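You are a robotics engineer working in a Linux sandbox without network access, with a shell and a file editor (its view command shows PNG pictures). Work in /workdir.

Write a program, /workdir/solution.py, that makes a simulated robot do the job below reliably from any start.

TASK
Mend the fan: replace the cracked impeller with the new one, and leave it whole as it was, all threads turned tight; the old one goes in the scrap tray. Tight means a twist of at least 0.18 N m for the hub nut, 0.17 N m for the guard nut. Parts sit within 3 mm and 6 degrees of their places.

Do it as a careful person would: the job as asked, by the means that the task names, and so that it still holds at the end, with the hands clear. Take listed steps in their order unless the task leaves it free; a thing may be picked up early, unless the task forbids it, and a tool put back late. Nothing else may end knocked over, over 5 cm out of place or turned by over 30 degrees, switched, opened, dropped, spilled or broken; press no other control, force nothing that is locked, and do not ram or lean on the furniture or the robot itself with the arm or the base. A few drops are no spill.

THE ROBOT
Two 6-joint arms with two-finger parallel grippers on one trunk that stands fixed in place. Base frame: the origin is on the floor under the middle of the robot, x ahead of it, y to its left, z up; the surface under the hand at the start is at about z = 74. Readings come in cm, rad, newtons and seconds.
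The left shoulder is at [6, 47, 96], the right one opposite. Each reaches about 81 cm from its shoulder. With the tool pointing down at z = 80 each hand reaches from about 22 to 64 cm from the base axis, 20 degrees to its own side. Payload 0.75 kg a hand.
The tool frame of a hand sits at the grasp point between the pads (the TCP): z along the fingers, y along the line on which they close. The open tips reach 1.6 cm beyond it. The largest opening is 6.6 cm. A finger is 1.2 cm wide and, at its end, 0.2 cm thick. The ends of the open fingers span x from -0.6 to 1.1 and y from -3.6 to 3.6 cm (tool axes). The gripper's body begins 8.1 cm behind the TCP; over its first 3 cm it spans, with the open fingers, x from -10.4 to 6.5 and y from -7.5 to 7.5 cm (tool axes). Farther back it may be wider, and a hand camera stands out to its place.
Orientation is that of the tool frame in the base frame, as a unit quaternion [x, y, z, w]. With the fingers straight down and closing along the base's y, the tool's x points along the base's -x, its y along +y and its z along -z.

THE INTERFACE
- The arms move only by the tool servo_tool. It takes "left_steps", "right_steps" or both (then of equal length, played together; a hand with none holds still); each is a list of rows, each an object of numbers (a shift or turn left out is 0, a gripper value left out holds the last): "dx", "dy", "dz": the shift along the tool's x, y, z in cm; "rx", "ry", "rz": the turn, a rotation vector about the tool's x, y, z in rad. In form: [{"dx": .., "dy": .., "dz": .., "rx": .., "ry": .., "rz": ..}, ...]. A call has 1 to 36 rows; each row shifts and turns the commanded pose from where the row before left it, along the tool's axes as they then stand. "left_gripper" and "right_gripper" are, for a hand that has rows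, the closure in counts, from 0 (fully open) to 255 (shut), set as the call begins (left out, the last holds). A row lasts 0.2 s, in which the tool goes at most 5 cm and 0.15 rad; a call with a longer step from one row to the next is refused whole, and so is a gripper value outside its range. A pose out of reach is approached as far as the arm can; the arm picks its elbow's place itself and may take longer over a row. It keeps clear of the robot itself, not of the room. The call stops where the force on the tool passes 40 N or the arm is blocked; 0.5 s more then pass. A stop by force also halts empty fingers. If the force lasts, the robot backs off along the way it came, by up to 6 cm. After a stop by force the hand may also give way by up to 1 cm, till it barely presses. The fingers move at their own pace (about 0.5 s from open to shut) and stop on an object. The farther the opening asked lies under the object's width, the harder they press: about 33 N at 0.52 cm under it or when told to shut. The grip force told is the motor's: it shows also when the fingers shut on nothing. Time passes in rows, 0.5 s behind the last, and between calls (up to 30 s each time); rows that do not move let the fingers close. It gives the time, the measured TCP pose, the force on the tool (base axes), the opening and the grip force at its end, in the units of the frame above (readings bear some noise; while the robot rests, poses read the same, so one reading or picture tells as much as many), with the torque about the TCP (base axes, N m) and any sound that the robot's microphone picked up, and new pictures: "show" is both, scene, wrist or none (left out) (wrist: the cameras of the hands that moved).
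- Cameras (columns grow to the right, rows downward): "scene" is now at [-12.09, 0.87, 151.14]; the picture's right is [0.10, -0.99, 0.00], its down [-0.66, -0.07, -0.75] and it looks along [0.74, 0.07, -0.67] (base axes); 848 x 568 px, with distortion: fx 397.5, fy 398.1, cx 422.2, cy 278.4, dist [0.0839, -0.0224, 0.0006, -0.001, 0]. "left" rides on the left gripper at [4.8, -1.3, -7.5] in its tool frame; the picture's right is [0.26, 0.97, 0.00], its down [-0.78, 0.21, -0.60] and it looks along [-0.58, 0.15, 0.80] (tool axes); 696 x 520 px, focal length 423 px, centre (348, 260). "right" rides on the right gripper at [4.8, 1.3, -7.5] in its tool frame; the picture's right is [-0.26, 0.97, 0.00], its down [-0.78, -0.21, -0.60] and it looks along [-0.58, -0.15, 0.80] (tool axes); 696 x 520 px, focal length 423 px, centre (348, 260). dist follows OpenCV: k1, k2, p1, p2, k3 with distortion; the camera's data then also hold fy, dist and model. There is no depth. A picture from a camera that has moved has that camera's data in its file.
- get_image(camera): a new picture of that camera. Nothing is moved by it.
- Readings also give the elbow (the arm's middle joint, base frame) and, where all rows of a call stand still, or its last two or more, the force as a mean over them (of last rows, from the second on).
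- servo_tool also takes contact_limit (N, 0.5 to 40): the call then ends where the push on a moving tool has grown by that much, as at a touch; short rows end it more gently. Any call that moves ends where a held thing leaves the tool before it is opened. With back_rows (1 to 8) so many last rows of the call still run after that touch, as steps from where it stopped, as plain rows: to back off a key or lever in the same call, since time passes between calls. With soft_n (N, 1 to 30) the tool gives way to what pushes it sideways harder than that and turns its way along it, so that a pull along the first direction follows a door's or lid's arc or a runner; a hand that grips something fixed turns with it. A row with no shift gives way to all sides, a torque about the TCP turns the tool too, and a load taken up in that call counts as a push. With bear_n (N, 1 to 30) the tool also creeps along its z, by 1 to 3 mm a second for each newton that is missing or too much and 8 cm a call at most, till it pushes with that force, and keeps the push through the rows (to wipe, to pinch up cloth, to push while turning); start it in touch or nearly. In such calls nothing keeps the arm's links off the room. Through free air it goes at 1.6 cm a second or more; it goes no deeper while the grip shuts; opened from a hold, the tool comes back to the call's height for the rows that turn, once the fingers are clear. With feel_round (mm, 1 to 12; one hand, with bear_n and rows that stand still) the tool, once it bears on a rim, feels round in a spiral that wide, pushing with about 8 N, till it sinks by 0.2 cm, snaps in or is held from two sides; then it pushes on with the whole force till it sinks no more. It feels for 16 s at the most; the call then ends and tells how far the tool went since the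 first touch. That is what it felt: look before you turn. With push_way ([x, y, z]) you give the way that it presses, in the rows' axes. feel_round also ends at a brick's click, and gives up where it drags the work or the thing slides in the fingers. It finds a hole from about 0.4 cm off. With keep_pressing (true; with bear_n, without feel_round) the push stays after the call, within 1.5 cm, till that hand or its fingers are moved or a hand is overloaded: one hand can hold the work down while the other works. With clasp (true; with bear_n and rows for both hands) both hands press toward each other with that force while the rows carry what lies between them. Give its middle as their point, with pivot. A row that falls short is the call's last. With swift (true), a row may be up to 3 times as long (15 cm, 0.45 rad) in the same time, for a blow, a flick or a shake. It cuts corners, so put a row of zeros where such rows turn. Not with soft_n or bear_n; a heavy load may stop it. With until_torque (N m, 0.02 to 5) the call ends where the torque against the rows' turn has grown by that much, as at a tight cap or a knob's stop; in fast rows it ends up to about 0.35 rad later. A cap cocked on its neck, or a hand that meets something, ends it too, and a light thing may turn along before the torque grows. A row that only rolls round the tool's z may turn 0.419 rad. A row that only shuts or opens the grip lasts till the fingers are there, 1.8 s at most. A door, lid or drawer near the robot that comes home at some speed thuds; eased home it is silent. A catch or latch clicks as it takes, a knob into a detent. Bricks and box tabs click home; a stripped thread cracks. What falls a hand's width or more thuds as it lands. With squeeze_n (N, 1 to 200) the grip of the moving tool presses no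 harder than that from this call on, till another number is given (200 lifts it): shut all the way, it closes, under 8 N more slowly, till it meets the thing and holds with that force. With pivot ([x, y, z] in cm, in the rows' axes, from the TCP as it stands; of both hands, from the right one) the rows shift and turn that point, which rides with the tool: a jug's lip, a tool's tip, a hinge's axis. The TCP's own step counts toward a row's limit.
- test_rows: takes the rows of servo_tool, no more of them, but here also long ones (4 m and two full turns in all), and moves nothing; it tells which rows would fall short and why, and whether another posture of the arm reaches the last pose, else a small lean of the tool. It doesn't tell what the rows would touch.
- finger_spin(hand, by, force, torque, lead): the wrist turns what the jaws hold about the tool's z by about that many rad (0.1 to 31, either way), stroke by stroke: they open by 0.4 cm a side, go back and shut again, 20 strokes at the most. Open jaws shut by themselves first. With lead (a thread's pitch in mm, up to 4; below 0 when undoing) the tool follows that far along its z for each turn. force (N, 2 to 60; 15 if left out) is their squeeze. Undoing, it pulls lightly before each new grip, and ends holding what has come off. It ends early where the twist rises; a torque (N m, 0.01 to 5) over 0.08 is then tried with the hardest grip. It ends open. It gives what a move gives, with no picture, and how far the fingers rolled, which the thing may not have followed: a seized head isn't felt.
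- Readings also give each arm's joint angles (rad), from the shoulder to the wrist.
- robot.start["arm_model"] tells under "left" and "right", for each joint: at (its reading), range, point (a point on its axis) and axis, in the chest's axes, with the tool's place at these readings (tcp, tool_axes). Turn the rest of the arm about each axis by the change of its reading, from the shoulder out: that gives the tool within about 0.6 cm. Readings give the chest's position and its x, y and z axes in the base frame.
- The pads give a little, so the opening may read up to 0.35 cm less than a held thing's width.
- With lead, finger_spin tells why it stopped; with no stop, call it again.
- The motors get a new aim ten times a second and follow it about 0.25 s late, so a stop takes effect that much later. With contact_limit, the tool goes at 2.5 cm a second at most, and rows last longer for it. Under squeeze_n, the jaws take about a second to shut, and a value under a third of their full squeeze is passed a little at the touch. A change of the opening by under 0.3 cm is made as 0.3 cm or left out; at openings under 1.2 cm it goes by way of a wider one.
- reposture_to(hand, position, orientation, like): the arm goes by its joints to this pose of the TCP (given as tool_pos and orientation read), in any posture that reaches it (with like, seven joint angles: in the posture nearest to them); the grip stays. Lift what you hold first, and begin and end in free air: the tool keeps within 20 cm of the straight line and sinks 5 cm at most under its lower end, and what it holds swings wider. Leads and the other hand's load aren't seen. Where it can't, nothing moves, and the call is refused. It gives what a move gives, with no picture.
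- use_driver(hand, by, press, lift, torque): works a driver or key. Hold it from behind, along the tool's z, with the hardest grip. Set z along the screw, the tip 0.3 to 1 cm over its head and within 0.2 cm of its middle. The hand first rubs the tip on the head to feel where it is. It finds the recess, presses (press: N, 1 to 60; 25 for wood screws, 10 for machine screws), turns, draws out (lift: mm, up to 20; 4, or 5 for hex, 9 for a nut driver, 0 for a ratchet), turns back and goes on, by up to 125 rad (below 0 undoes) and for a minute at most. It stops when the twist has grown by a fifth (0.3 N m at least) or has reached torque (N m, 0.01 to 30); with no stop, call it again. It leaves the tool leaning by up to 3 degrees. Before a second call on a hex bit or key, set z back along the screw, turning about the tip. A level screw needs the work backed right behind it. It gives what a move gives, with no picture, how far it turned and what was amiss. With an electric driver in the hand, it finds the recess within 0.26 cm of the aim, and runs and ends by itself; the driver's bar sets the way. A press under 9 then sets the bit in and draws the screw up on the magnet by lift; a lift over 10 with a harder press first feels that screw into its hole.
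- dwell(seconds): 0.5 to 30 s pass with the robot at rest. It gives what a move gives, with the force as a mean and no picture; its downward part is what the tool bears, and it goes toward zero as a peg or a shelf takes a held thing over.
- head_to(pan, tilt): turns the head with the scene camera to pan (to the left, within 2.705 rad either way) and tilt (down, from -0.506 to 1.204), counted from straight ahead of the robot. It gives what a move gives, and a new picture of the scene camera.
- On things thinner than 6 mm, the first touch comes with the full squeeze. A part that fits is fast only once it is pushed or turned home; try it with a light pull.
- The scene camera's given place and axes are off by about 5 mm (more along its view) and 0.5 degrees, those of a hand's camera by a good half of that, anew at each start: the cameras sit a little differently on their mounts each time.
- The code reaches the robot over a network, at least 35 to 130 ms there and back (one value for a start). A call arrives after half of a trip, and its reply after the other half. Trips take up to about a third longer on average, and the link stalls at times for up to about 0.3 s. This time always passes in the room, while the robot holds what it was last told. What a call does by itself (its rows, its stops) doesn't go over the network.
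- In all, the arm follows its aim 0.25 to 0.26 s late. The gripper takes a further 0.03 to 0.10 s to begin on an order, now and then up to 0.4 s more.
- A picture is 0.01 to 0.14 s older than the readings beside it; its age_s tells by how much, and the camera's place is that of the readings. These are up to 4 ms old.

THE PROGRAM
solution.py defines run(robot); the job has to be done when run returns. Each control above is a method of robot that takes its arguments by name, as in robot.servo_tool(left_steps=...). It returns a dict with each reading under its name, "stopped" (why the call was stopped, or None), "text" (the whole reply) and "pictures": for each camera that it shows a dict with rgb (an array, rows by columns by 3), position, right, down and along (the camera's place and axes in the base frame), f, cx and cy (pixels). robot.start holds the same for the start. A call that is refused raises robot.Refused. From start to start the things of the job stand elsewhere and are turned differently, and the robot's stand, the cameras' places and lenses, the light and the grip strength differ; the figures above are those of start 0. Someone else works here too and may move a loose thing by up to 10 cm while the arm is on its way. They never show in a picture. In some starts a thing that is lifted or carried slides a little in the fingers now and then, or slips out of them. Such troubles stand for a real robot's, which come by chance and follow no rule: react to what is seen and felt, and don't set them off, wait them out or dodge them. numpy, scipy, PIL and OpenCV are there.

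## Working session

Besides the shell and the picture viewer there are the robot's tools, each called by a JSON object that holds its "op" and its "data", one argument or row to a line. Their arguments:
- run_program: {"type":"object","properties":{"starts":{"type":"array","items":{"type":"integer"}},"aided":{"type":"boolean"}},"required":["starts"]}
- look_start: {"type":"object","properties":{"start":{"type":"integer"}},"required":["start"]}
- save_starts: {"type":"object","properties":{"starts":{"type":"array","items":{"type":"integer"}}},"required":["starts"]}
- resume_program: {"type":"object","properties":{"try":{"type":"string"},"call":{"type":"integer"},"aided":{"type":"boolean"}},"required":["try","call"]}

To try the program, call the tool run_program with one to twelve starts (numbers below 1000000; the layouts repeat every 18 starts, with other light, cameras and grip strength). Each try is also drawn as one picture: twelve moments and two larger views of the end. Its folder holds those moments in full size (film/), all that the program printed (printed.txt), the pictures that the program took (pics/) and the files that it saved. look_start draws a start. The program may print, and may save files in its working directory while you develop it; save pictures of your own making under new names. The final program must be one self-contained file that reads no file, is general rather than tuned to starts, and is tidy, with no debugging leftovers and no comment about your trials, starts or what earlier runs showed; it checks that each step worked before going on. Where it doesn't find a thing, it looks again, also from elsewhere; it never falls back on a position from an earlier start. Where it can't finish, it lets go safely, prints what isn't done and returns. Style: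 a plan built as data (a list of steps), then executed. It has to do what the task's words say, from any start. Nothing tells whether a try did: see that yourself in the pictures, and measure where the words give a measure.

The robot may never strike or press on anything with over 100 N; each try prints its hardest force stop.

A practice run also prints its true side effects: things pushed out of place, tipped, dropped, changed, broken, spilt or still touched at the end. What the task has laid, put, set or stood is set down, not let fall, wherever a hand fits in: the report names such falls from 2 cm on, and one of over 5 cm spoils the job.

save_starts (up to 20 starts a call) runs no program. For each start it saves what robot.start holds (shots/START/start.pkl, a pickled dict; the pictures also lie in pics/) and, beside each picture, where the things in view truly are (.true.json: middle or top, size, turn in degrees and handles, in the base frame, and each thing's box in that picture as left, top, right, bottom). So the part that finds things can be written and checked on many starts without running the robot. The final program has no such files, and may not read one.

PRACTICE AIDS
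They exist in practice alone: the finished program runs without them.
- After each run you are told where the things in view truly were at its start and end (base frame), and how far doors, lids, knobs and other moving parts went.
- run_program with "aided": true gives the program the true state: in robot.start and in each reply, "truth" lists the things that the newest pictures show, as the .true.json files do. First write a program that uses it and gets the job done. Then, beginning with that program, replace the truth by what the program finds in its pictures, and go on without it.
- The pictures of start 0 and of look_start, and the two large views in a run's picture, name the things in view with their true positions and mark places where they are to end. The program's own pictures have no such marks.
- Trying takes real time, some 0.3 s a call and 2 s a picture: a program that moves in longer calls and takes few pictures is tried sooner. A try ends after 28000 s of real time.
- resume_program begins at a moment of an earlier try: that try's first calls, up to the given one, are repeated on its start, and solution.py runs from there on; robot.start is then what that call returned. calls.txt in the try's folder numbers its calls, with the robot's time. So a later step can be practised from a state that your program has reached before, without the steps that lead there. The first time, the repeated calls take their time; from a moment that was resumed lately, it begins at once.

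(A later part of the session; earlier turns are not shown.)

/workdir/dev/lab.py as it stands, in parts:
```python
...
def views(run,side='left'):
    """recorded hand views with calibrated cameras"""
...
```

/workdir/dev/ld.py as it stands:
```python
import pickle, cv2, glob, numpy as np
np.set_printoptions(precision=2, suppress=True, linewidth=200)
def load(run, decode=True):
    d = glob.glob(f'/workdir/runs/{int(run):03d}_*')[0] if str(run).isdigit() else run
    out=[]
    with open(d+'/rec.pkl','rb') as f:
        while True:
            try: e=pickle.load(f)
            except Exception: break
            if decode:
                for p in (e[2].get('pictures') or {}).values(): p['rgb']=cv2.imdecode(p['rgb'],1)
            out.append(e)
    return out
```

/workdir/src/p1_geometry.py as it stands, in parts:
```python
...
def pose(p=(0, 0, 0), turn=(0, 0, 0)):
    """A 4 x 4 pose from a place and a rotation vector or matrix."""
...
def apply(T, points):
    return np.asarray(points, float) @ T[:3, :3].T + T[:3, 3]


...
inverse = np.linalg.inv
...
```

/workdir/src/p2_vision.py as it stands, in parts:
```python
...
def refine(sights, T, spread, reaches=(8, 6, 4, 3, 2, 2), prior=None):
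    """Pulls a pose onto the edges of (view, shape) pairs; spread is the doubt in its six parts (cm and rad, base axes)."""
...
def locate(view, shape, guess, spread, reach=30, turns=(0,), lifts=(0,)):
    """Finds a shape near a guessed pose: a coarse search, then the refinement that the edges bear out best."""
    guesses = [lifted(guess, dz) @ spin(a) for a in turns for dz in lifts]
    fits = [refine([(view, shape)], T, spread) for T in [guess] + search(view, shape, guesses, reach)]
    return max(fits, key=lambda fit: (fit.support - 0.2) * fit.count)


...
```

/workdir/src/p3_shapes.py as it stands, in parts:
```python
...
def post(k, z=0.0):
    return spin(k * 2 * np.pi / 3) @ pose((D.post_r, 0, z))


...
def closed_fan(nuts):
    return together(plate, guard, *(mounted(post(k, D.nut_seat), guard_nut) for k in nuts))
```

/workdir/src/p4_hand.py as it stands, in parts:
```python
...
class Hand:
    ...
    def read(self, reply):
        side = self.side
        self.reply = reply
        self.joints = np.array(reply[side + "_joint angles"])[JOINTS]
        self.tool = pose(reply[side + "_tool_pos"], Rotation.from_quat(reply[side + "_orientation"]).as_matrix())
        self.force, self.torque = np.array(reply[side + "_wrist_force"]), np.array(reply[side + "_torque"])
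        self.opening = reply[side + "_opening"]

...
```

```bash
cd /workdir && cat dev/e20.py; cat dev/lab.py dev/sh.py; for s in 1 10 21; do echo == $s; cat runs/025_start$s/printed.txt | head -80; done
```

```text
FANSP=(1,1,1,.06,.06,.1)
NUTSP=(.4,.4,.3,.001,.001,.001)
def run(robot):
    robot=Recorder(robot)
    L,R=Hand(robot,'left'),Hand(robot,'right')
    fr=things(robot.start['truth'],'fan frame')[0];fan=pose(np.r_[fr['centre'][:2],74],(0,0,np.radians(fr['yaw']+90)))
    R.move(pose((30,-40,105))@spin(np.pi)@DOWNWARD)
    L.move(L.rolled(pose((38,45,98))@DOWNWARD,0))
    f=L.calibrate()
    L.move(L.rolled(pose(fan[:3,3]+[0,0,28])@DOWNWARD,0),width=3.2)
    on=[0,1,2]
    f=locate(L.look('top'),closed_fan(on),fan,FANSP,60,(-.08,0,.08),(-1,0,1));fan=f.pose
    ang=[0,0,0]
    def angles():
        t=robot.truth;fr=things(t,'fan frame')[0];N=things(t,'guard nut')
        return [wrap(n['yaw']-fr['yaw'],360) for n in N]
    rise=[0,0,0]
    def centre(nut,z,roll,tol=0.15,look_first=False):
        for i in range(4):
            def goal(): return L.rolled(nut@pose((0,0,z+FINGER_TIP))@DOWNWARD,roll)@pose((-0.08,0,0))@pose((0.16,0,0))
            if i or not look_first: L.settle(goal(),tol,tries=2)
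            f=locate(L.look('open'),guard_nut,nut,NUTSP,18)
            if f.support<0.5: raise Trouble('lost')
            nut=f.pose;e=difference(L.tool,goal())
            if length(e[:2])<tol and abs(e[2])<1.5*tol: break
        return nut
    def approach(k,roll):
        nonlocal fan
        def at(z): return L.within_roll(fan@post(k,z+FINGER_TIP)@DOWNWARD)
        L.move(at(16),width=3.2)
        L.settle(at(14),0.3,2)
        f=locate(L.look('nut'),closed_fan(on),fan,FANSP,24);fan=f.pose
        nut=fan@post(k,D.nut_seat+rise[k])
        L.roll(roll)
        nut=centre(nut,2.7,roll,0.2)
        return centre(nut,1.5,roll)
    variant=int(os.getcwd().split('start')[-1])//18
    def shove(k,wig):
        nonlocal fan
        def at(z):
            T=fan@post(k)@pose((5.4-D.post_r,0,z))@pose(turn=(0,0.15,0))@pose((0,0,FINGER_TIP))@DOWNWARD
            return min((T@spin(a) for a in (np.pi/2,-np.pi/2)),key=lambda T:abs(L.roll_at(T)))@pose((-0.25,0,0))
        L.move(at(17),width=4.6);L.settle(at(15.0),0.3,2)
        f=locate(L.look('knob'),closed_fan(on),fan,FANSP,24);fan=f.pose
        L.settle(at(13.6),0.15,2)
        f=locate(L.look('knob'),closed_fan(on),fan,FANSP,12);fan=f.pose
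        L.settle(at(12.8),0.15,2);say(L,'set',at(12.8));L.look('spread')
        for w in (6.0,6.6):
            L.play([L.aim]*3,w);say(L,'spread g%.1f'%L.reply['left_grip_force'],at(12.8));L.look('spread')
        L.grip(4.6);L.shift((0,0,3))
    def creep(sense,count,limit,grip=True):
        a=angles();a=a[k] if len(a)==3 else np.nan
        if grip: L.grip(0)
        o=[];r0=L.roll_at(L.tool);high=0
        for i in range(count):
            L.play([L.aim@spin(sense*0.08)]);o.append('%.0f:%.2f'%(a-np.degrees(L.roll_at(L.tool)-r0),L.torque[2]))
            high=high+1 if abs(L.torque[2])>limit else 0
            if high==2: break
        L.look('after');print('TURN',k,' '.join(o),angles(),flush=True)
        return high<2
    def backoff():
        for i in range(12):
            L.play([L.aim@spin(0.03)])
            if L.torque[2]>0.06: break
        L.play([L.aim@spin(0.09)]);L.look('back');print('back',i,L.torque[2],angles());L.play([L.aim@spin(-0.01)])
    for k in (1,0,2):
        if k==2 and not variant: shove(k,0)
        for t in range(3):
            nut=approach(k,ROLL_LIMIT)
            ok=creep(-1,12,0.33 if k==2 else 0.45)
            if ok: L.roll(max(-ROLL_LIMIT,L.roll_at(L.aim)-np.radians(90)),0.04);rise[k]=0.04
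            else: backoff()
            L.grip(3.2);L.shift((0,0,3))
            if ok or t==2: break
            shove(k,2*t)
        if not ok: return
import sys,time,pickle,json; sys.path.insert(0,'/workdir/dev')
from sh import pics,load,mont
import glob
for _f in sorted(glob.glob('/workdir/src/p[1-4]*.py')): exec(open(_f).read())
np.set_printoptions(precision=2,suppress=True,linewidth=200)
def campose(p): return pose(p['position'],np.stack([p['right'],p['down'],p['along']],1))
def draw(v,items,k=1,g=0.7,crop=None):
    im=cv2.resize((255*(v.rgb[:,:,::-1]/255.)**g).astype(np.uint8),None,fx=k,fy=k,interpolation=cv2.INTER_CUBIC)
    for n,(shape,T) in enumerate(items):
        for u in v.trace(shape,T)[1]: cv2.circle(im,tuple(np.round(((u+.5)*k-.5)*8).astype(int)),7,[(0,255,0),(0,255,255),(255,0,255)][n%3],-1,cv2.LINE_AA,3)
    if crop: im=im[int(crop[0]*k):int(crop[1]*k),int(crop[2]*k):int(crop[3]*k)]
    return im
def show6(d): return '%s %s'%(d[:3],np.degrees(d[3:]).round(1))
def bundle(jobs,keys,reaches,spread=(2,2,2,.2,.2,.2),verbose=True):
    """jobs: list of [views, shape, T]; keys: names in D or (name,index)"""
    def bump(k,d):
        if isinstance(k,tuple): getattr(D,k[0])[k[1]]+=d
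        else: setattr(D,k,getattr(D,k)+d)
    nk=len(keys)
    for reach in reaches:
        H=np.zeros((nk+6*len(jobs),)*2);b=np.zeros(len(H))
        for i,(views,shape,T) in enumerate(jobs):
          for v in views:
            off,cl,wt,S=v.match(shape,T,reach);e,u,n,_=v.trace(shape,T);Jk=[]
            for k in keys:
                bump(k,1e-6);u2=v.trace(shape,T)[1];bump(k,-1e-6)
                Jk.append(((u2-u)*n).sum(1)/1e-6 if len(u2)==len(u) else 0*off)
            Jm=np.c_[np.array(Jk).T,S];w=cl*wt/(1+(off/(0.35*reach))**2);ix=np.r_[:nk,nk+6*i:nk+6*i+6]
            H[np.ix_(ix,ix)]+=Jm.T@(Jm*w[:,None]);b[ix]+=Jm.T@(w*off)
        reg=np.r_[np.ones(nk)*20,np.tile(1/np.square(spread),len(jobs))]
        x=np.linalg.solve(H+np.diag(reg),b)
        for k,d in zip(keys,x): bump(k,d)
        for i,j in enumerate(jobs): j[2]=nudged(j[2],x[nk+6*i:nk+6*i+6])
    if verbose:
        for k in dict.fromkeys(k[0] if isinstance(k,tuple) else k for k in keys): print(k,np.round(getattr(D,k),3).tolist())
def views(run,side='left'):
    """recorded hand views with calibrated cameras"""
    E=load(run);out=[];n=0
    for i,(nm,kw,r) in enumerate(E):
        if nm not in('note','start'): n+=1
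        if nm=='note' and kw[0]=='pic' and len(kw)>2:
            pr=E[i-1][2];cam=list(pr['pictures'])[0]
            if cam!=side: continue
            v=View(pr['pictures'][cam],kw[2]);v.tag,v.tool,v.opening,v.n,v.truth=kw[1],kw[3],kw[4],n,pr.get('truth')
            mask_fingers(v,v.tool,v.opening);out.append(v)
    return out
"""python3 dev/sh.py run [first last] : montage of wrist pictures"""
import sys; sys.path.insert(0,'/workdir/dev')
from ld import *; from mont import *
def pics(run,cam=None):
    E=load(run); out=[]; n=0
    for i,(nm,kw,r) in enumerate(E):
        if nm not in('note','start'): n+=1
        if nm!='start':
            for c,p in (r.get('pictures') or {}).items():
                tag=E[i+1][1][1] if i+1<len(E) and E[i+1][0]=='note' and E[i+1][1][0]=='pic' else ''
                if cam is None or c==cam: out.append(dict(p,tag=tag,n=n,cam=c,truth=r.get('truth')))
    return out
if __name__=='__main__':
    import argparse
    a=argparse.ArgumentParser();a.add_argument('run');a.add_argument('sel',nargs='?',default=':');a.add_argument('-c',default='0,340,100,600');a.add_argument('-s',type=float,default=1);a.add_argument('-n',type=int,default=3);a.add_argument('-t',default='');a.add_argument('-g',type=float,default=0.75);a.add_argument('-cam',default='left')
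    a=a.parse_args();P=pics(a.run,a.cam);P=list(enumerate(P))
    if a.t: P=[p for p in P if any(t in p[1]['tag'] for t in a.t.split(','))]
    P=eval('P['+a.sel+']') if ':' in a.sel else [P[int(i)] for i in a.sel.split(',')]
    y0,y1,x0,x1=map(int,a.c.split(','))
    mont([(255*(p['rgb'][y0:y1,x0:x1,::-1]/255.)**a.g).astype(np.uint8) for i,p in P],'/workdir/v/a.png',a.n,a.s,[f"{i} #{p['n']} {p['tag']}" for i,p in P])
== 1
TURN 1 4:-0.17 8:-0.13 13:-0.08 18:-0.06 22:-0.10 26:-0.31 31:-0.37 36:-0.07 40:-0.08 45:-0.09 50:-0.06 54:-0.05 [0.0, 54.0, 0.0]
TURN 0 3:-0.38 8:-0.31 13:-0.12 18:-0.10 22:-0.07 27:-0.07 32:-0.06 36:-0.06 40:-0.08 45:-0.06 49:-0.28 54:-0.06 [48.0, 144.0, 0.0]
set #69 t 92.4 p [40.96 16.24 88.31] err [ 0.09  0.11 -0.02] [ 0.1 -0.2 -0.2] q6 0.59 F [ 0.4  0.6 -0.5] T [ 0.   -0.06 -0.01] w 4.56  
spread g0.0 #71 t 93.9 p [40.96 16.2  88.31] err [ 0.09  0.07 -0.02] [-0.1 -0.1 -0.1] q6 0.59 F [ 0.5 -0.1  3.5] T [0.01 0.05 0.01] w 5.93  
spread g0.1 #73 t 100.0 p [40.96 16.22 88.32] err [ 0.09  0.09 -0.01] [-0.1 -0.1 -0.1] q6 0.59 F [-0.9 -0.1 -0.3] T [ 0.19 -0.06  0.07] w 5.97  
TURN 2 4:-0.14 8:-0.24 12:-0.40 17:-0.50 [138.0, 144.0, 11.0]
back 0 0.13 [138.0, 144.0, 6.0]
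set #105 t 150.4 p [40.89 16.23 88.39] err [0.04 0.09 0.05] [ 0.4 -0.1 -0.2] q6 0.59 F [ 0.2 -0.4 -0.4] T [-0.04  0.03 -0.03] w 4.6  
spread g0.0 #107 t 151.8 p [40.9  16.21 88.39] err [0.05 0.07 0.05] [ 0.3 -0.2 -0.2] q6 0.59 F [ 2.  -0.9  1. ] T [-0.04  0.03 -0.02] w 5.97  
spread g0.1 #109 t 157.9 p [40.9  16.24 88.4 ] err [0.05 0.1  0.06] [ 0.4 -0.1 -0.2] q6 0.59 F [ 1.  -1.3 -0.5] T [ 0.16 -0.07  0.03] w 6.04  
TURN 2 10:-0.27 14:-0.49 19:-0.31 23:-0.37 27:-0.57 [138.0, 144.0, 13.0]
back 1 0.14 [138.0, 144.0, 7.0]
set #141 t 203.7 p [40.81 16.22 88.31] err [-0.02  0.03 -0.03] [ 0.2 -0.   0. ] q6 0.60 F [-2.5  1.4 -0.6] T [ 0.01 -0.01  0.01] w 4.56  
spread g0.1 #143 t 205.1 p [40.82 16.23 88.32] err [-0.01  0.04 -0.02] [ 0.1  0.  -0. ] q6 0.60 F [-1.8  2.2  1.7] T [-0.05  0.03 -0.04] w 5.93  
spread g0.1 #145 t 211.2 p [40.83 16.25 88.33] err [ 0.    0.06 -0.01] [ 0.2 -0.1  0.1] q6 0.60 F [-0.8  0.3  4.3] T [0.26 0.03 0.05] w 6.01  
TURN 2 10:-0.25 14:-0.44 19:-0.30 23:-0.40 27:-0.49 [138.0, 144.0, 14.0]
back 0 0.1 [138.0, 144.0, 9.0]
== 10
TURN 1 4:-0.11 8:-0.11 13:-0.06 18:-0.06 23:-0.10 27:-0.27 30:-0.43 35:-0.51 40:-0.07 46:-0.06 50:-0.06 54:-0.07 [0.0, 48.0, 0.0]
TURN 0 3:-0.54 8:-0.16 13:-0.12 18:-0.11 22:-0.03 27:-0.05 32:-0.07 36:-0.04 41:-0.08 45:-0.24 50:-0.08 54:-0.05 [52.0, 139.0, 0.0]
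set #70 t 91.9 p [43.93 18.19 88.27] err [ 0.02  0.02 -0.01] [-0.1 -0.   0.1] q6 0.49 F [0.6 0.6 0.8] T [ 0.03 -0.01  0.01] w 4.59  
spread g0.0 #72 t 93.4 p [43.95 18.2  88.29] err [0.04 0.03 0.01] [-0.1 -0.   0.1] q6 0.49 F [ 0.3 -0.2  2.5] T [-0.03  0.02 -0.01] w 5.97  
spread g0.0 #74 t 99.6 p [43.95 18.21 88.29] err [0.04 0.04 0.01] [-0.1 -0.   0.1] q6 0.49 F [ 0.3 -0.4  1.9] T [0.3  0.   0.06] w 6.0  
TURN 2 4:-0.13 8:-0.24 12:-0.49 17:-0.53 [142.0, 139.0, 12.0]
back 1 0.11 [142.0, 139.0, 5.0]
set #106 t 148.6 p [43.99 18.14 88.39] err [ 0.08 -0.04  0.09] [-0.2 -0.3  0.1] q6 0.49 F [-1.5  2.5 -0.5] T [-0.01  0.   -0.01] w 4.62  
spread g0.1 #108 t 150.0 p [43.96 18.19 88.43] err [0.05 0.01 0.13] [ 0.1 -0.2 -0.1] q6 0.49 F [-2.3  1.6 -0.8] T [ 0.   -0.01 -0.01] w 6.0  
spread g0.0 #110 t 156.1 p [43.96 18.18 88.45] err [0.05 0.   0.15] [-0.  -0.1 -0. ] q6 0.49 F [-2.3  1.4  2.1] T [ 0.12 -0.02  0.03] w 6.12  
TURN 2 9:-0.23 13:-0.37 18:-0.38 [142.0, 139.0, 11.0]
back 0 0.13 [142.0, 139.0, 6.0]
set #140 t 201.2 p [43.93 18.14 88.4 ] err [ 0.01 -0.03  0.09] [ 0.  -0.1  0.1] q6 0.49 F [-0.4 -0.1  0.5] T [-0.03  0.01  0.04] w 4.59  
spread g0.0 #142 t 202.8 p [43.94 18.17 88.4 ] err [ 0.02 -0.    0.09] [ 0.  -0.1  0.1] q6 0.49 F [-0.5  1.   0.1] T [-0.01  0.    0.03] w 5.97  
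spread g0.1 #144 t 208.9 p [43.97 18.21 88.42] err [0.05 0.04 0.11] [ 0.  -0.1  0.1] q6 0.49 F [-0.7  1.4  0.5] T [ 0.27 -0.08  0.03] w 6.09  
TURN 2 10:-0.27 14:-0.36 18:-0.42 [142.0, 139.0, 12.0]
back 0 0.13 [142.0, 139.0, 7.0]
== 21
TURN 1 nan:-0.14 nan:-0.13 nan:-0.06 nan:-0.10 nan:-0.09 nan:-0.29 nan:-0.38 nan:-0.44 nan:-0.11 nan:-0.05 nan:-0.07 nan:-0.08 [49.0, 0.0]
TURN 0 4:-0.46 8:-0.44 13:-0.12 18:-0.08 22:-0.06 27:-0.05 32:-0.08 36:-0.08 41:-0.08 46:-0.08 50:-0.22 54:-0.14 [46.0, 139.0, 0.0]
TURN 2 nan:-0.14 nan:-0.31 nan:-0.47 nan:-0.56 [139.0, 11.0]
back 0 0.1 [139.0, 7.0]
set #95 t 136.5 p [37.94  6.12 88.38] err [-0.04 -0.01  0.  ] [-0.1 -0.   0.1] q6 0.50 F [0.2 0.3 1.8] T [ 0.02 -0.04  0.02] w 4.62  
spread g0.2 #97 t 138.0 p [37.97  6.17 88.46] err [-0.01  0.04  0.08] [-0.1  0.1  0.2] q6 0.50 F [ 0.7 -0.2  1.8] T [-0.05  0.06 -0.03] w 5.98  
spread g0.1 #99 t 144.0 p [37.98  6.18 88.47] err [-0.    0.05  0.09] [ 0.  -0.   0.1] q6 0.50 F [-1.1  0.5  2.7] T [ 0.09  0.02 -0.01] w 6.03  
TURN 2 nan:-0.30 nan:-0.37 nan:-0.45 [139.0, 11.0]
back 0 0.13 [139.0, 6.0]
set #134 t 202.2 p [38.02  6.13 88.48] err [ 0.04 -0.03  0.13] [-0.   0.1 -0.1] q6 0.49 F [ 0.3 -1.8 -0.1] T [ 0.02 -0.02  0.04] w 4.62  
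spread g0.1 #136 t 203.6 p [38.01  6.16 88.46] err [0.03 0.   0.11] [ 0.1  0.1 -0.2] q6 0.49 F [ 0.  -1.1  0.5] T [-0.02  0.   -0.02] w 5.98  
spread g0.0 #138 t 209.7 p [38.01  6.17 88.47] err [0.03 0.01 0.12] [ 0.  -0.  -0.2] q6 0.49 F [ 1.3 -1.5  2.8] T [ 0.12 -0.05  0.1 ] w 6.05  
TURN 2 nan:-0.30 nan:-0.36 nan:-0.42 [139.0, 12.0]
back 0 0.13 [139.0, 7.0]
```

```bash
cd /workdir && cat dev/e17.py dev/e18.py
```

```text
FANSP=(1,1,1,.06,.06,.1)
NUTSP=(.4,.4,.3,.001,.001,.001)
def run(robot):
    robot=Recorder(robot)
    L=Hand(robot,'left')
    fan=pose((46.3,24.6,74),(0,0,np.radians(-78+90)))
    L.move(L.rolled(pose((38,45,98))@DOWNWARD,0))
    f=L.calibrate()
    L.move(L.rolled(pose(fan[:3,3]+[0,0,28])@DOWNWARD,0),width=3.2)
    on=[0,1,2]
    f=locate(L.look('top'),closed_fan(on),fan,FANSP,60,(-.08,0,.08),(-1,0,1));fan=f.pose
    def centre(nut,z,roll,tol=0.15,look_first=False):
        for i in range(4):
            def goal(): return L.rolled(nut@pose((0,0,z+FINGER_TIP))@DOWNWARD,roll)@pose((0.08,0,0))
            if i or not look_first: L.settle(goal(),tol,tries=2)
            f=locate(L.look('open'),guard_nut,nut,NUTSP,18)
            if f.support<0.5: raise Trouble('lost')
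            nut=f.pose;e=difference(L.tool,goal())
            if length(e[:2])<tol and abs(e[2])<1.5*tol: break
        print('  c',i,e[:3],end='')
        return nut
    def approach(k,roll):
        nonlocal fan
        def at(z): return L.within_roll(fan@post(k,z+FINGER_TIP)@DOWNWARD)
        L.move(at(16),width=3.1)
        L.settle(at(14),0.3,2)
        f=locate(L.look('nut'),closed_fan(on),fan,FANSP,24);fan=f.pose
        nut=fan@post(k,D.nut_seat+0.04)
        L.roll(roll)
        nut=centre(nut,2.7,roll,0.2)
        return centre(nut,1.5,roll)
    def put(xy,below):
        L.shift((0,0,97-L.aim[2,3]))
        T=L.rolled(pose(np.r_[xy,97],fan[:3,:3])@DOWNWARD,L.roll_at(L.aim)*0.9);L.move(T)
        L.move(lifted(T,74+below+2.5-97));say(L,'over');L.look('over')
        L.shift((0,0,-5),0.25,contact_limit=4);say(L,'touch');L.look('touch')
        L.grip(min(6.6,L.opening+1.2));L.shift((0,0,3),1);L.look('put');truth(L,'guard nut','fan guard')
        L.shift((0,0,97-L.aim[2,3]))
    for k,spot in ((2,(50,48)),(1,(55,44)),(0,(45,52))):
        nut=approach(k,ROLL_LIMIT);seat=nut
        for n in range(8):
            if n:
                L.grip(3.1);L.roll(ROLL_LIMIT,rise=-0.06*(n<5))
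                nut=centre(nut,1.5-0.06*min(n,4),ROLL_LIMIT,0.25,True);print(' rise %.2f'%(nut-seat)[2,3])
            L.grip(0);L.roll(-ROLL_LIMIT,rise=0.09);nut=lifted(nut,0.09)
        for i in range(8): L.shift((0,0,0.35));print('%.2f:%.1f'%(L.tool[2,3],L.force[2]),end=' ')
        L.look('lift');truth(L,'guard nut','fan frame');on.remove(k)
        put(spot,FINGER_TIP+1.25)
    L.grip(6.6)
    for k in range(3):
        for z,a in ((16,0),(12.5,0),(13.2,1.57),(13.2,3.14)):
            T=L.within_roll(fan@post(k,z+FINGER_TIP)@spin(a)@DOWNWARD)
            if z==12.5: L.grip(2.0)
            if z==13.2: L.shift((0,0,1))
            L.move(T);L.grip(L.opening);L.look('eye')
        L.shift((0,0,4))
    checkpoint(robot,dict(L=hand_state(L),fan=fan))
    def at(z): return L.rolled(fan@pose((0,0,z+FINGER_TIP))@DOWNWARD,0)
    for z,tol in ((20,0.5),(15.5,0.2)):
        T=at(z);L.settle(T,tol,width=5.2)
        f=locate(L.look('knob'),closed_fan(on),fan,FANSP,24);print('fan',f.support,show6(difference(f.pose@post(k,12),fan@post(k,12))));fan=f.pose
    T=at(13.4);L.settle(T,0.1);L.grip(0);say(L,'knob',T);L.look('held')
    for i in range(10): L.shift((0,0,0.4));print('%.2f:%.1f'%(L.tool[2,3],L.force[2]),end=' ')
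    L.look('held');truth(L,'fan guard','fan frame')
    put((33,52),FINGER_TIP+3.3)
    checkpoint(robot,dict(L=hand_state(L),fan=fan))
    L.grip(6.6)
    for z,yaw in ((28,0),(28,2),(28,-2),(19,-2),(19,0),(19,2),(15,2),(15,0),(15,-2)):
        L.move(L.rolled(fan@pose((0,0,z))@DOWNWARD,yaw)@pose((0,0,0)));L.grip(6.6);L.look('frame')
    for k in range(3):
        L.move(L.within_roll(fan@post(k,18)@DOWNWARD));L.grip(6.6);L.look('post')
        L.move(L.within_roll(fan@post(k,14.5)@DOWNWARD));L.grip(6.6);L.look('post')
        L.shift((0,0,3))
    checkpoint(robot,dict(L=hand_state(L),fan=fan))
FANSP=(1,1,1,.06,.06,.1)
NUTSP=(.4,.4,.3,.001,.001,.001)
def run(robot):
    robot=Recorder(robot)
    L,st=restore(robot,'022_start10/state_347.pkl');fan=st['fan']
    def centre(nut,z,roll,tol=0.15,look_first=False):
        for i in range(4):
            def goal(): return L.rolled(nut@pose((0,0,z+FINGER_TIP))@DOWNWARD,roll)@pose((0.05,0,0))
            if i or not look_first: L.settle(goal(),tol,tries=2)
            f=locate(L.look('open'),hub_nut,nut,NUTSP,18)
            if f.support<0.5: raise Trouble('lost')
            nut=f.pose;e=difference(L.tool,goal())
            if length(e[:2])<tol and abs(e[2])<1.5*tol: break
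        print('  c',i,e[:3],end='')
        return nut
    def put(xy,below):
        L.shift((0,0,97-L.aim[2,3]))
        T=L.rolled(pose(np.r_[xy,97],fan[:3,:3])@DOWNWARD,L.roll_at(L.aim)*0.9);L.move(T);L.look('carry')
        L.move(lifted(T,74+below+2.5-97));say(L,'over');L.look('over')
        for i in range(18):
            L.shift((0,0,-0.3));print('%.2f:%.1f'%(L.tool[2,3],L.force[2]),end=' ')
            if L.force[2]>8: break
        L.look('touch')
        L.grip(min(6.6,L.opening+1.2));L.shift((0,0,5),1);L.look('put');truth(L,'hub nut','cracked impeller')
        L.shift((0,0,97-L.aim[2,3]))
    L.move(L.rolled(fan@pose((0,0,17))@DOWNWARD,ROLL_LIMIT),width=4.0)
    f=locate(L.look('frame'),together(frame,mounted(pose((0,0,D.hub_seat)),hub_nut)),fan,FANSP,24);fan=f.pose
    nut=fan@pose((0,0,D.hub_seat));nut=centre(nut,2.7,ROLL_LIMIT,0.2);nut=centre(nut,1.1,ROLL_LIMIT);seat=nut
    L.grip(0);o=[];r0=L.roll_at(L.tool)
    for i in range(14):
        L.play([L.aim@spin(-0.08)]);o.append('%.0f:%.2f'%(-np.degrees(L.roll_at(L.tool)-r0),L.torque[2]))
        if i>2 and abs(L.torque[2])>0.4: break
    print(' '.join(o),L.opening);L.look('turn');truth(L,'hub nut','cracked impeller','fan frame')
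    if abs(L.torque[2])>0.3: return
    L.roll(-ROLL_LIMIT,rise=0.1)
    for n in range(11):
        L.grip(4.0);L.roll(ROLL_LIMIT)
        nut=centre(nut,1.1,ROLL_LIMIT,0.25,True);print(' rise %.2f'%(nut-seat)[2,3]);truth(L,'hub nut','cracked impeller')
        if n==1 and (nut-seat)[2,3]<0.08: return
        L.grip(0);L.roll(-ROLL_LIMIT,rise=0.1);nut=lifted(nut,0.1)
    for i in range(10):
        L.shift((0,0,0.35));print('%.2f:%.1f'%(L.tool[2,3],L.force[2]),end=' ')
        if L.force[2]<-8: return
    L.look('lift');truth(L,'hub nut')
    put((58,37),FINGER_TIP+1.0)
    checkpoint(robot,dict(L=hand_state(L),fan=fan))
    L.grip(5.6)
    for z,r in ((19,2),(15,2),(15,0),(15,-2),(12.5,-2),(12.5,0),(12.5,2)):
        L.move(L.rolled(fan@pose((0,0,z))@DOWNWARD,r));L.grip(5.6);L.look('shaft')
    f=locate(L.look('hub'),together(frame,mounted(pose((0,0,D.hub_foot)),hub)),fan,FANSP,24);fan=f.pose
    T=L.rolled(fan@pose((0,0,8.7+FINGER_TIP))@DOWNWARD,2);L.settle(T,0.15);say(L,'hub',T);L.grip(0);L.look('held');say(L,'held')
    for i in range(16):
        L.shift((0,0,0.4));print('%.2f:%.1f'%(L.tool[2,3],L.force[2]),end=' ')
        if L.force[2]<-16: return
    L.look('held');truth(L,'cracked impeller','fan frame')
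    put((32,3),FINGER_TIP+2.9)
    checkpoint(robot,dict(L=hand_state(L),fan=fan))
    L.grip(6.6)
    for z,r in ((19,2),(15,2),(15,0),(15,-2),(12.5,-2),(12.5,0),(12.5,2)):
        L.move(L.rolled(fan@pose((0,0,z))@DOWNWARD,r));L.grip(6.6);L.look('bare')
    L.shift((0,0,6))
    for k in range(3):
        L.move(L.within_roll(fan@post(k,15)@pose((-3,0,0))@DOWNWARD));L.grip(6.6);L.look('bare')
    L.shift((0,0,4))
    for z,a in ((92,0),(86,0),(82,0),(82,1.5),(82,-1.5)):
        L.move(pose((65.5,50.6,z))@pose(turn=(0,-0.25,0))@spin(a)@DOWNWARD@spin(np.pi));L.grip(6.6);L.look('new')
    L.shift((0,0,10))
    checkpoint(robot,dict(L=hand_state(L),fan=fan))
```

```bash
cd /workdir && cat dev/e14.py | head -80; cat runs/018_start1/printed.txt | cut -c1-420; echo; cat runs/018_start3/printed.txt | cut -c1-420
```

```text
FANSP=(1,1,1,.06,.06,.1)
NUTSP=(.4,.4,.3,.001,.001,.001)
def run(robot):
    robot=Recorder(robot)
    L,R=Hand(robot,'left'),Hand(robot,'right')
    fr=things(robot.start['truth'],'fan frame')[0];fan=pose(np.r_[fr['centre'][:2],74],(0,0,np.radians(fr['yaw']+90)))
    R.move(pose((30,-40,105))@spin(np.pi)@DOWNWARD)
    L.move(L.rolled(pose((38,45,98))@DOWNWARD,0))
    f=L.calibrate()
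    L.move(L.rolled(pose(fan[:3,3]+[0,0,28])@DOWNWARD,0),width=3.2)
    on=[0,1,2]
    f=locate(L.look('top'),closed_fan(on),fan,FANSP,60,(-.08,0,.08),(-1,0,1));fan=f.pose
    def angles():
        t=robot.truth;fr=things(t,'fan frame')[0];return [wrap(n['yaw']-fr['yaw'],360) for n in things(t,'guard nut')+things(t,'fan guard')]
    rise=[0,0,0]
    def centre(nut,z,roll,tol=0.15,look_first=False):
        for i in range(4):
            def goal(): return L.rolled(nut@pose((0,0,z+FINGER_TIP))@DOWNWARD,roll)
            if i or not look_first: L.settle(goal(),tol,tries=2)
            f=locate(L.look('open'),guard_nut,nut,NUTSP,18)
            if f.support<0.5: raise Trouble('lost')
            nut=f.pose;e=difference(L.tool,goal())
            if length(e[:2])<tol and abs(e[2])<1.5*tol: break
        return nut
    def approach(k,roll,cal=False):
        nonlocal fan
        def at(z): return L.within_roll(fan@post(k,z+FINGER_TIP)@DOWNWARD)
        L.move(at(15),width=3.2)
        L.settle(at(14),0.3,2)
        f=locate(L.look('nut'),closed_fan(on),fan,FANSP,24);fan=f.pose
        nut=fan@post(k,D.nut_seat+rise[k])
        nut=centre(nut,2.7,L.roll_at(L.aim),0.2)
        if cal:
            for r in (-2.36,-0.79,0.79,2.36):
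                L.roll(r);f=locate(L.look('cal'),guard_nut,nut,NUTSP,18);print('cal',r,apply(inverse(L.tool),f.pose[:3,3]),f.support)
        L.roll(roll)
        nut=centre(nut,2.7,roll,0.2,True)
        return centre(nut,1.45,roll)
    for k in (1,0,2):
        nut=approach(k,ROLL_LIMIT,k==1);n=0
        for t in range(6):
            a0=angles();L.grip(0);st=L.roll(-ROLL_LIMIT,rise=0.09,rate=0.2 if n==0 else 0.41,until_torque=0.3)
            tz=L.torque[2];r=L.roll_at(L.tool)
            if st:
                L.roll(max(r-1.0,-ROLL_LIMIT),rate=0.1);tz2=L.torque[2]
                if abs(tz2)<0.2: L.roll(-ROLL_LIMIT);st=None
            L.look('after');print('UNDO',k,t,a0,'->',angles(),'roll %.2f'%r,tz,bool(st),flush=True)
            L.grip(3.2)
            if not st: n+=1;rise[k]+=0.09;nut=lifted(nut,0.09)
            if n==2 or t==5: break
            L.roll(ROLL_LIMIT);nut=centre(nut,1.45,ROLL_LIMIT,0.2,True)
        L.shift((0,0,3))
        if n<2: return
    for k in (2,0,1):
        nut=approach(k,-ROLL_LIMIT)
        L.grip(0);L.roll(ROLL_LIMIT,rise=-0.09,until_torque=0.2);L.grip(3.2);L.roll(-ROLL_LIMIT)
        nut=centre(lifted(nut,-.09),1.45,-ROLL_LIMIT,0.2,True)
        a=angles()[k]%360
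        L.grip(0);L.roll(-ROLL_LIMIT+np.radians(a-130),rise=-0.05,until_torque=0.2);L.grip(3.2);L.roll(-ROLL_LIMIT)
        nut=centre(lifted(nut,-.05),1.45,-ROLL_LIMIT,0.2,True)
        a=angles()[k];L.grip(0);o=[];r0=L.roll_at(L.tool)
        for i in range(40):
            L.play([L.aim@spin(0.07)]);o.append('%d:%.2f'%(a-np.degrees(L.roll_at(L.tool)-r0),L.torque[2]))
        L.look('after');print('TIGHT',k,' '.join(o),angles(),flush=True)
        L.grip(3.2);L.shift((0,0,3));rise[k]=0
cal -2.36 [-0.01  0.1   4.44] 0.9999820887903563
cal -0.79 [ 0.   -0.01  4.49] 0.9444444444313271
cal 0.79 [-0.03 -0.09  4.42] 0.9714775846929197
cal 2.36 [-0.18 -0.04  4.46] 0.8888888888765432
UNDO 1 0 [0.0, 0.0, 0.0, 0.0] -> [0.0, -32.0, 0.0, 0.0] roll 2.38 0.16 False
UNDO 1 1 [0.0, -31.0, 0.0, 0.0] -> [0.0, -62.0, 0.0, 0.0] roll -2.86 -0.06 False
UNDO 0 0 [0.0, -62.0, 0.0, 0.0] -> [-88.0, -62.0, 0.0, 0.0] roll 2.76 0.44 False
UNDO 0 1 [-88.0, -62.0, 0.0, 0.0] -> [-119.0, -62.0, 0.0, 0.0] roll -2.84 -0.1 False
UNDO 2 0 [-119.0, -62.0, 0.0, 0.0] -> [-119.0, -62.0, 12.0, 0.0] roll 2.56 0.14 True
UNDO 2 1 [-119.0, -62.0, 12.0, 0.0] -> [-119.0, -63.0, 12.0, 0.0] roll 2.20 0.16 True
UNDO 2 2 [-119.0, -63.0, 11.0, 0.0] -> [-119.0, -63.0, 13.0, 0.0] roll 2.79 0.12 True
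UNDO 2 3 [-119.0, -63.0, 13.0, 0.0] -> [-120.0, -63.0, 13.0, 0.0] roll 1.19 0.17 True
UNDO 2 4 [-120.0, -63.0, 5.0, 0.0] -> [-120.0, -63.0, -41.0, 0.0] roll 2.57 0.12 False
UNDO 2 5 [-120.0, -63.0, -41.0, 0.0] -> [-120.0, -63.0, -71.0, 0.0] roll -2.86 -0.04 False
TIGHT 2 127:0.05 123:0.05 119:0.06 115:0.08 111:0.07 107:0.09 103:0.05 99:0.05 95:0.03 91:0.07 87:0.10 83:0.05 79:0.05 75:0.04 71:0.04 67:0.08 63:0.06 59:0.00 55:0.05 51:0.04 47:0.02 43:0.09 39:0.08 35:0.09 31:0.08 27:0.05 23:0.07 19:0.08 15:0.11 11:0.11 7:0.10 3:0.15 0:0.16 -4:0.25 -8:0.29 -11:0.37 -15:0.38 -19:0.45 -23:0.54 -28:0.39 [-120.0, -63.0, -22.0, 0.0]
TIGHT 0 127:0.06 123:0.08 120:0.04 115:0.05 111:0.04 107:0.06 103:0.07 99:0.09 95:0.03 92:0.07 88:0.24 84:0.09 79:0.09 75:0.02 71:0.07 67:0.09 63:0.03 60:0.09 55:0.04 51:0.08 48:0.26 44:0.41 40:0.54 36:0.51 32:0.29 28:0.42 24:0.47 20:0.47 16:0.51 11:0.36 8:0.41 4:0.53 0:0.55 -3:0.33 -8:0.36 -11:0.42 -15:0.60 -19:0.51 -24:0.24 -27:0.38 [44.0, -63.0, -22.0, 0.0]
TIGHT 1 129:0.09 124:0.07 121:0.09 116:0.02 113:0.07 108:0.04 104:0.05 101:0.08 96:-0.01 92:0.05 89:0.05 84:0.05 81:0.03 76:0.04 73:0.10 68:0.04 65:0.09 60:0.06 57:0.08 52:0.05 49:0.07 44:0.03 41:0.08 37:0.10 32:0.14 30:0.53 25:0.31 21:0.38 17:0.48 14:0.55 9:0.53 5:0.39 1:0.41 -1:0.54 -6:0.47 -10:0.46 -14:0.36 -18:0.40 -22:0.27 -27:0.06 [48.0, 23.0, -22.0, 0.0]

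cal -2.36 [-0.25 -0.    4.53] 0.9165192676787768
cal -0.79 [-0.07  0.16  4.54] 0.9802831411225543
cal 0.79 [ 0.12 -0.01  4.48] 0.9999999999861111
cal 2.36 [-0.09 -0.18  4.51] 0.8888888888765432
UNDO 1 0 [0.0, 0.0, 0.0, 0.0] -> [0.0, -38.0, 0.0, 0.0] roll 2.34 0.08 False
UNDO 1 1 [0.0, -38.0, 0.0, 0.0] -> [0.0, -69.0, 0.0, 0.0] roll -2.86 -0.05 False
UNDO 0 0 [0.0, -69.0, 0.0, 0.0] -> [2.0, -69.0, 0.0, 0.0] roll 2.80 0.32 True
UNDO 0 1 [2.0, -69.0, 0.0, 0.0] -> [-31.0, -69.0, 0.0, 0.0] roll -2.85 -0.06 False
UNDO 0 2 [-31.0, -69.0, 0.0, 0.0] -> [-63.0, -69.0, 0.0, 0.0] roll -2.84 -0.02 False
UNDO 2 0 [-63.0, -69.0, 0.0, 0.0] -> [-63.0, -69.0, 10.0, 0.0] roll 2.67 0.16 True
UNDO 2 1 [-63.0, -69.0, 9.0, 0.0] -> [-63.0, -69.0, 11.0, 0.0] roll 2.66 0.13 True
UNDO 2 2 [-63.0, -69.0, 11.0, 0.0] -> [-63.0, -69.0, 11.0, 0.0] roll 2.31 0.14 True
UNDO 2 3 [-63.0, -69.0, 11.0, 0.0] -> [-63.0, -69.0, 12.0, 0.0] roll 1.31 0.15 True
UNDO 2 4 [-63.0, -69.0, 13.0, 0.0] -> [-63.0, -69.0, 13.0, 0.0] roll 2.78 0.16 True
UNDO 2 5 [-63.0, -69.0, 13.0, 0.0] -> [-64.0, -70.0, -144.0, 0.0] roll -2.86 -0.04 False
```

```bash
cd /workdir && python3 dev/sh.py runs/025_start1 -t spread -c 0,420,60,660 -s 0.9 -n 3; ls -la --time-style=full-iso runs | tail -20
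```

```text
drwxr-xr-x  4 agent agent 4096 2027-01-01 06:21:14.289307745 +0000 018_start10
drwxr-xr-x  4 agent agent 4096 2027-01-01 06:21:53.085309381 +0000 018_start3
drwxr-xr-x  4 agent agent 4096 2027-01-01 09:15:47.545749489 +0000 019_start1
drwxr-xr-x  4 agent agent 4096 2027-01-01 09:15:45.649749409 +0000 019_start10
drwxr-xr-x  4 agent agent 4096 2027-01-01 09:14:07.281745260 +0000 019_start3
drwxr-xr-x  4 agent agent 4096 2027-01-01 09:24:27.909771437 +0000 020_start1
drwxr-xr-x  4 agent agent 4096 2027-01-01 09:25:13.041773341 +0000 020_start10
drwxr-xr-x  4 agent agent 4096 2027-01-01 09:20:10.849760595 +0000 020_start19
drwxr-xr-x  4 agent agent 4096 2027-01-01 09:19:36.133759131 +0000 020_start21
drwxr-xr-x  4 agent agent 4096 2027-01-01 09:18:23.765756079 +0000 020_start28
drwxr-xr-x  4 agent agent 4096 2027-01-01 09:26:08.953775699 +0000 020_start3
drwxr-xr-x  3 agent agent 4096 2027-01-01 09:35:22.901799064 +0000 021_start10
drwxr-xr-x  4 agent agent 4096 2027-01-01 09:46:17.293826665 +0000 022_start10
drwxr-xr-x  4 agent agent 4096 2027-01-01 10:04:15.213872130 +0000 023_start10
drwxr-xr-x  4 agent agent 4096 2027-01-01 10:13:12.637894798 +0000 024_start1
drwxr-xr-x  4 agent agent 4096 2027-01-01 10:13:17.293894994 +0000 024_start10
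drwxr-xr-x  4 agent agent 4096 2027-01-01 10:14:13.337897358 +0000 024_start3
drwxr-xr-x  4 agent agent 4096 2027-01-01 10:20:42.085913755 +0000 025_start1
drwxr-xr-x  4 agent agent 4096 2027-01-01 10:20:32.869913366 +0000 025_start10
drwxr-xr-x  4 agent agent 4096 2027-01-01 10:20:26.321913090 +0000 025_start21
```

View /workdir/v/a.png

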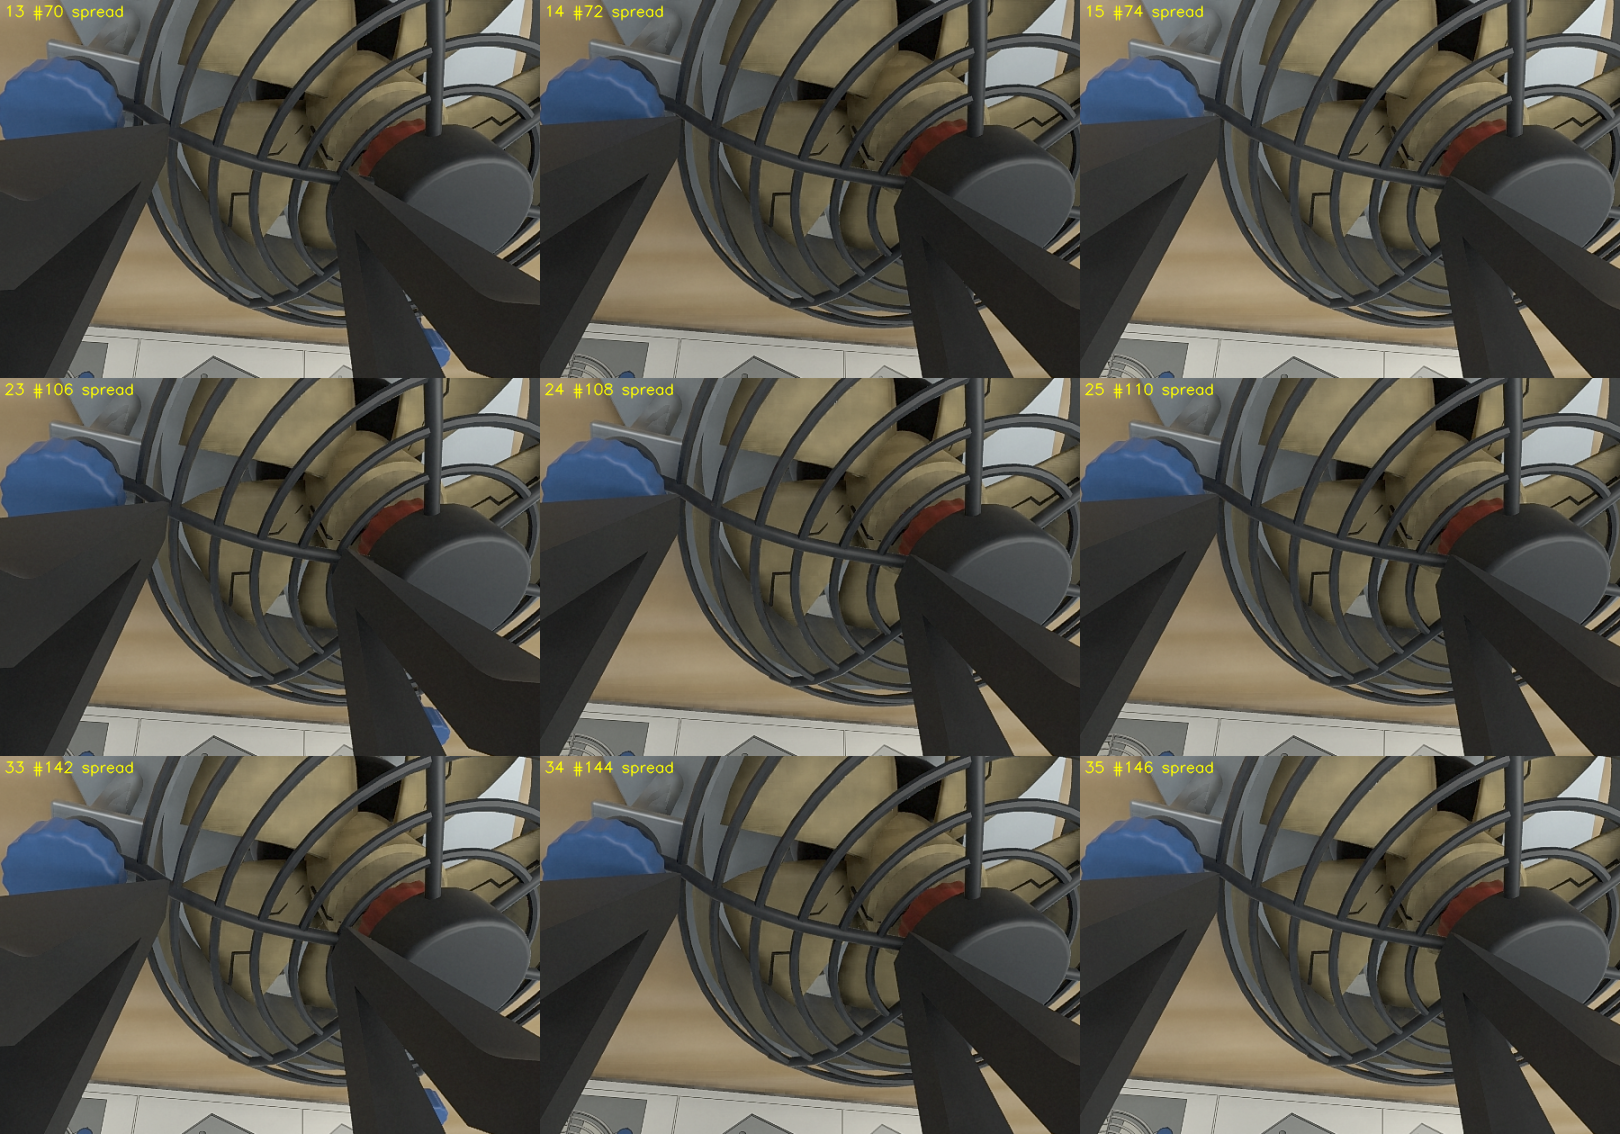

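```bash
cd /workdir && cat > dev/m5.py <<'E'
exec(open('/workdir/dev/lab.py').read())
for run in ('025_start1','025_start10','025_start21'):
    V=views('runs/'+run)
    S=[v for v in V if v.tag=='spread']
    print(run)
    for v in S:
        fr=[t for t in v.truth if t['name']=='fan frame'][0]
        fan=pose(np.r_[fr['centre'][:2],74],(0,0,np.radians(fr['yaw']+90)))
        f=locate(v,closed_fan([2]),fan,(1,1,1,.06,.06,.1),30)
        g=refine([(v,guard)],f.pose,(.3,.3,.3,.02,.02,.02),(3,2,2))
        n=refine([(v,guard_nut)],g.pose@post(2,10.6),(.4,.4,.001,.001,.001,.001),(4,3,2,2))
        print(v.n,'%.2f %.2f'%(g.support,n.support),np.round(10*apply(inverse(g.pose@post(2,10.6)),n.pose[:3,3]),2),v.opening)
E
python3 dev/m5.py; python3 dev/sh.py runs/022_start10 -t eye -c 60,330,200,520 -s 1.6 -n 3
```

```text
025_start1
70 0.71 0.95 [-0.09  0.47 -0.01] 4.56
72 0.68 0.94 [-0.05  0.32 -0.01] 5.93
74 0.64 0.88 [-0.02  0.09 -0.  ] 5.97
106 0.71 0.70 [-0.05  0.27 -0.01] 4.6
108 0.69 0.71 [-0.46  0.23 -0.01] 5.97
110 0.68 0.76 [-0.26  0.53 -0.01] 6.04
142 0.69 0.65 [-0.32  0.16 -0.01] 4.56
144 0.71 0.75 [-0.22  0.28 -0.01] 5.93
146 0.70 0.62 [-0.21  0.01 -0.  ] 6.01
025_start10
71 0.57 0.72 [-0.6   0.74  0.01] 4.59
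73 0.60 0.92 [-0.65  0.69 -0.  ] 5.97
75 0.64 0.88 [-0.63  0.8  -0.  ] 6.0
107 0.56 0.60 [ 0.03 -0.65 -0.01] 4.62
109 0.62 0.70 [-0.51 -0.64 -0.01] 6.0
111 0.58 0.65 [-0.03 -0.45 -0.01] 6.12
141 0.59 0.16 [0.96 0.27 0.02] 4.59
143 0.69 0.82 [-0.01  0.38 -0.  ] 5.97
145 0.72 0.76 [-0.25 -0.91 -0.01] 6.09
025_start21
96 0.66 0.74 [-0.45  1.38  0.03] 4.62
98 0.67 0.75 [0.05 1.72 0.03] 5.98
100 0.63 0.81 [0.5  1.4  0.03] 6.03
135 0.68 0.69 [-0.13  1.09  0.02] 4.62
137 0.69 0.59 [0.16 0.78 0.02] 5.98
139 0.66 0.76 [-0.11  1.05  0.02] 6.05
```

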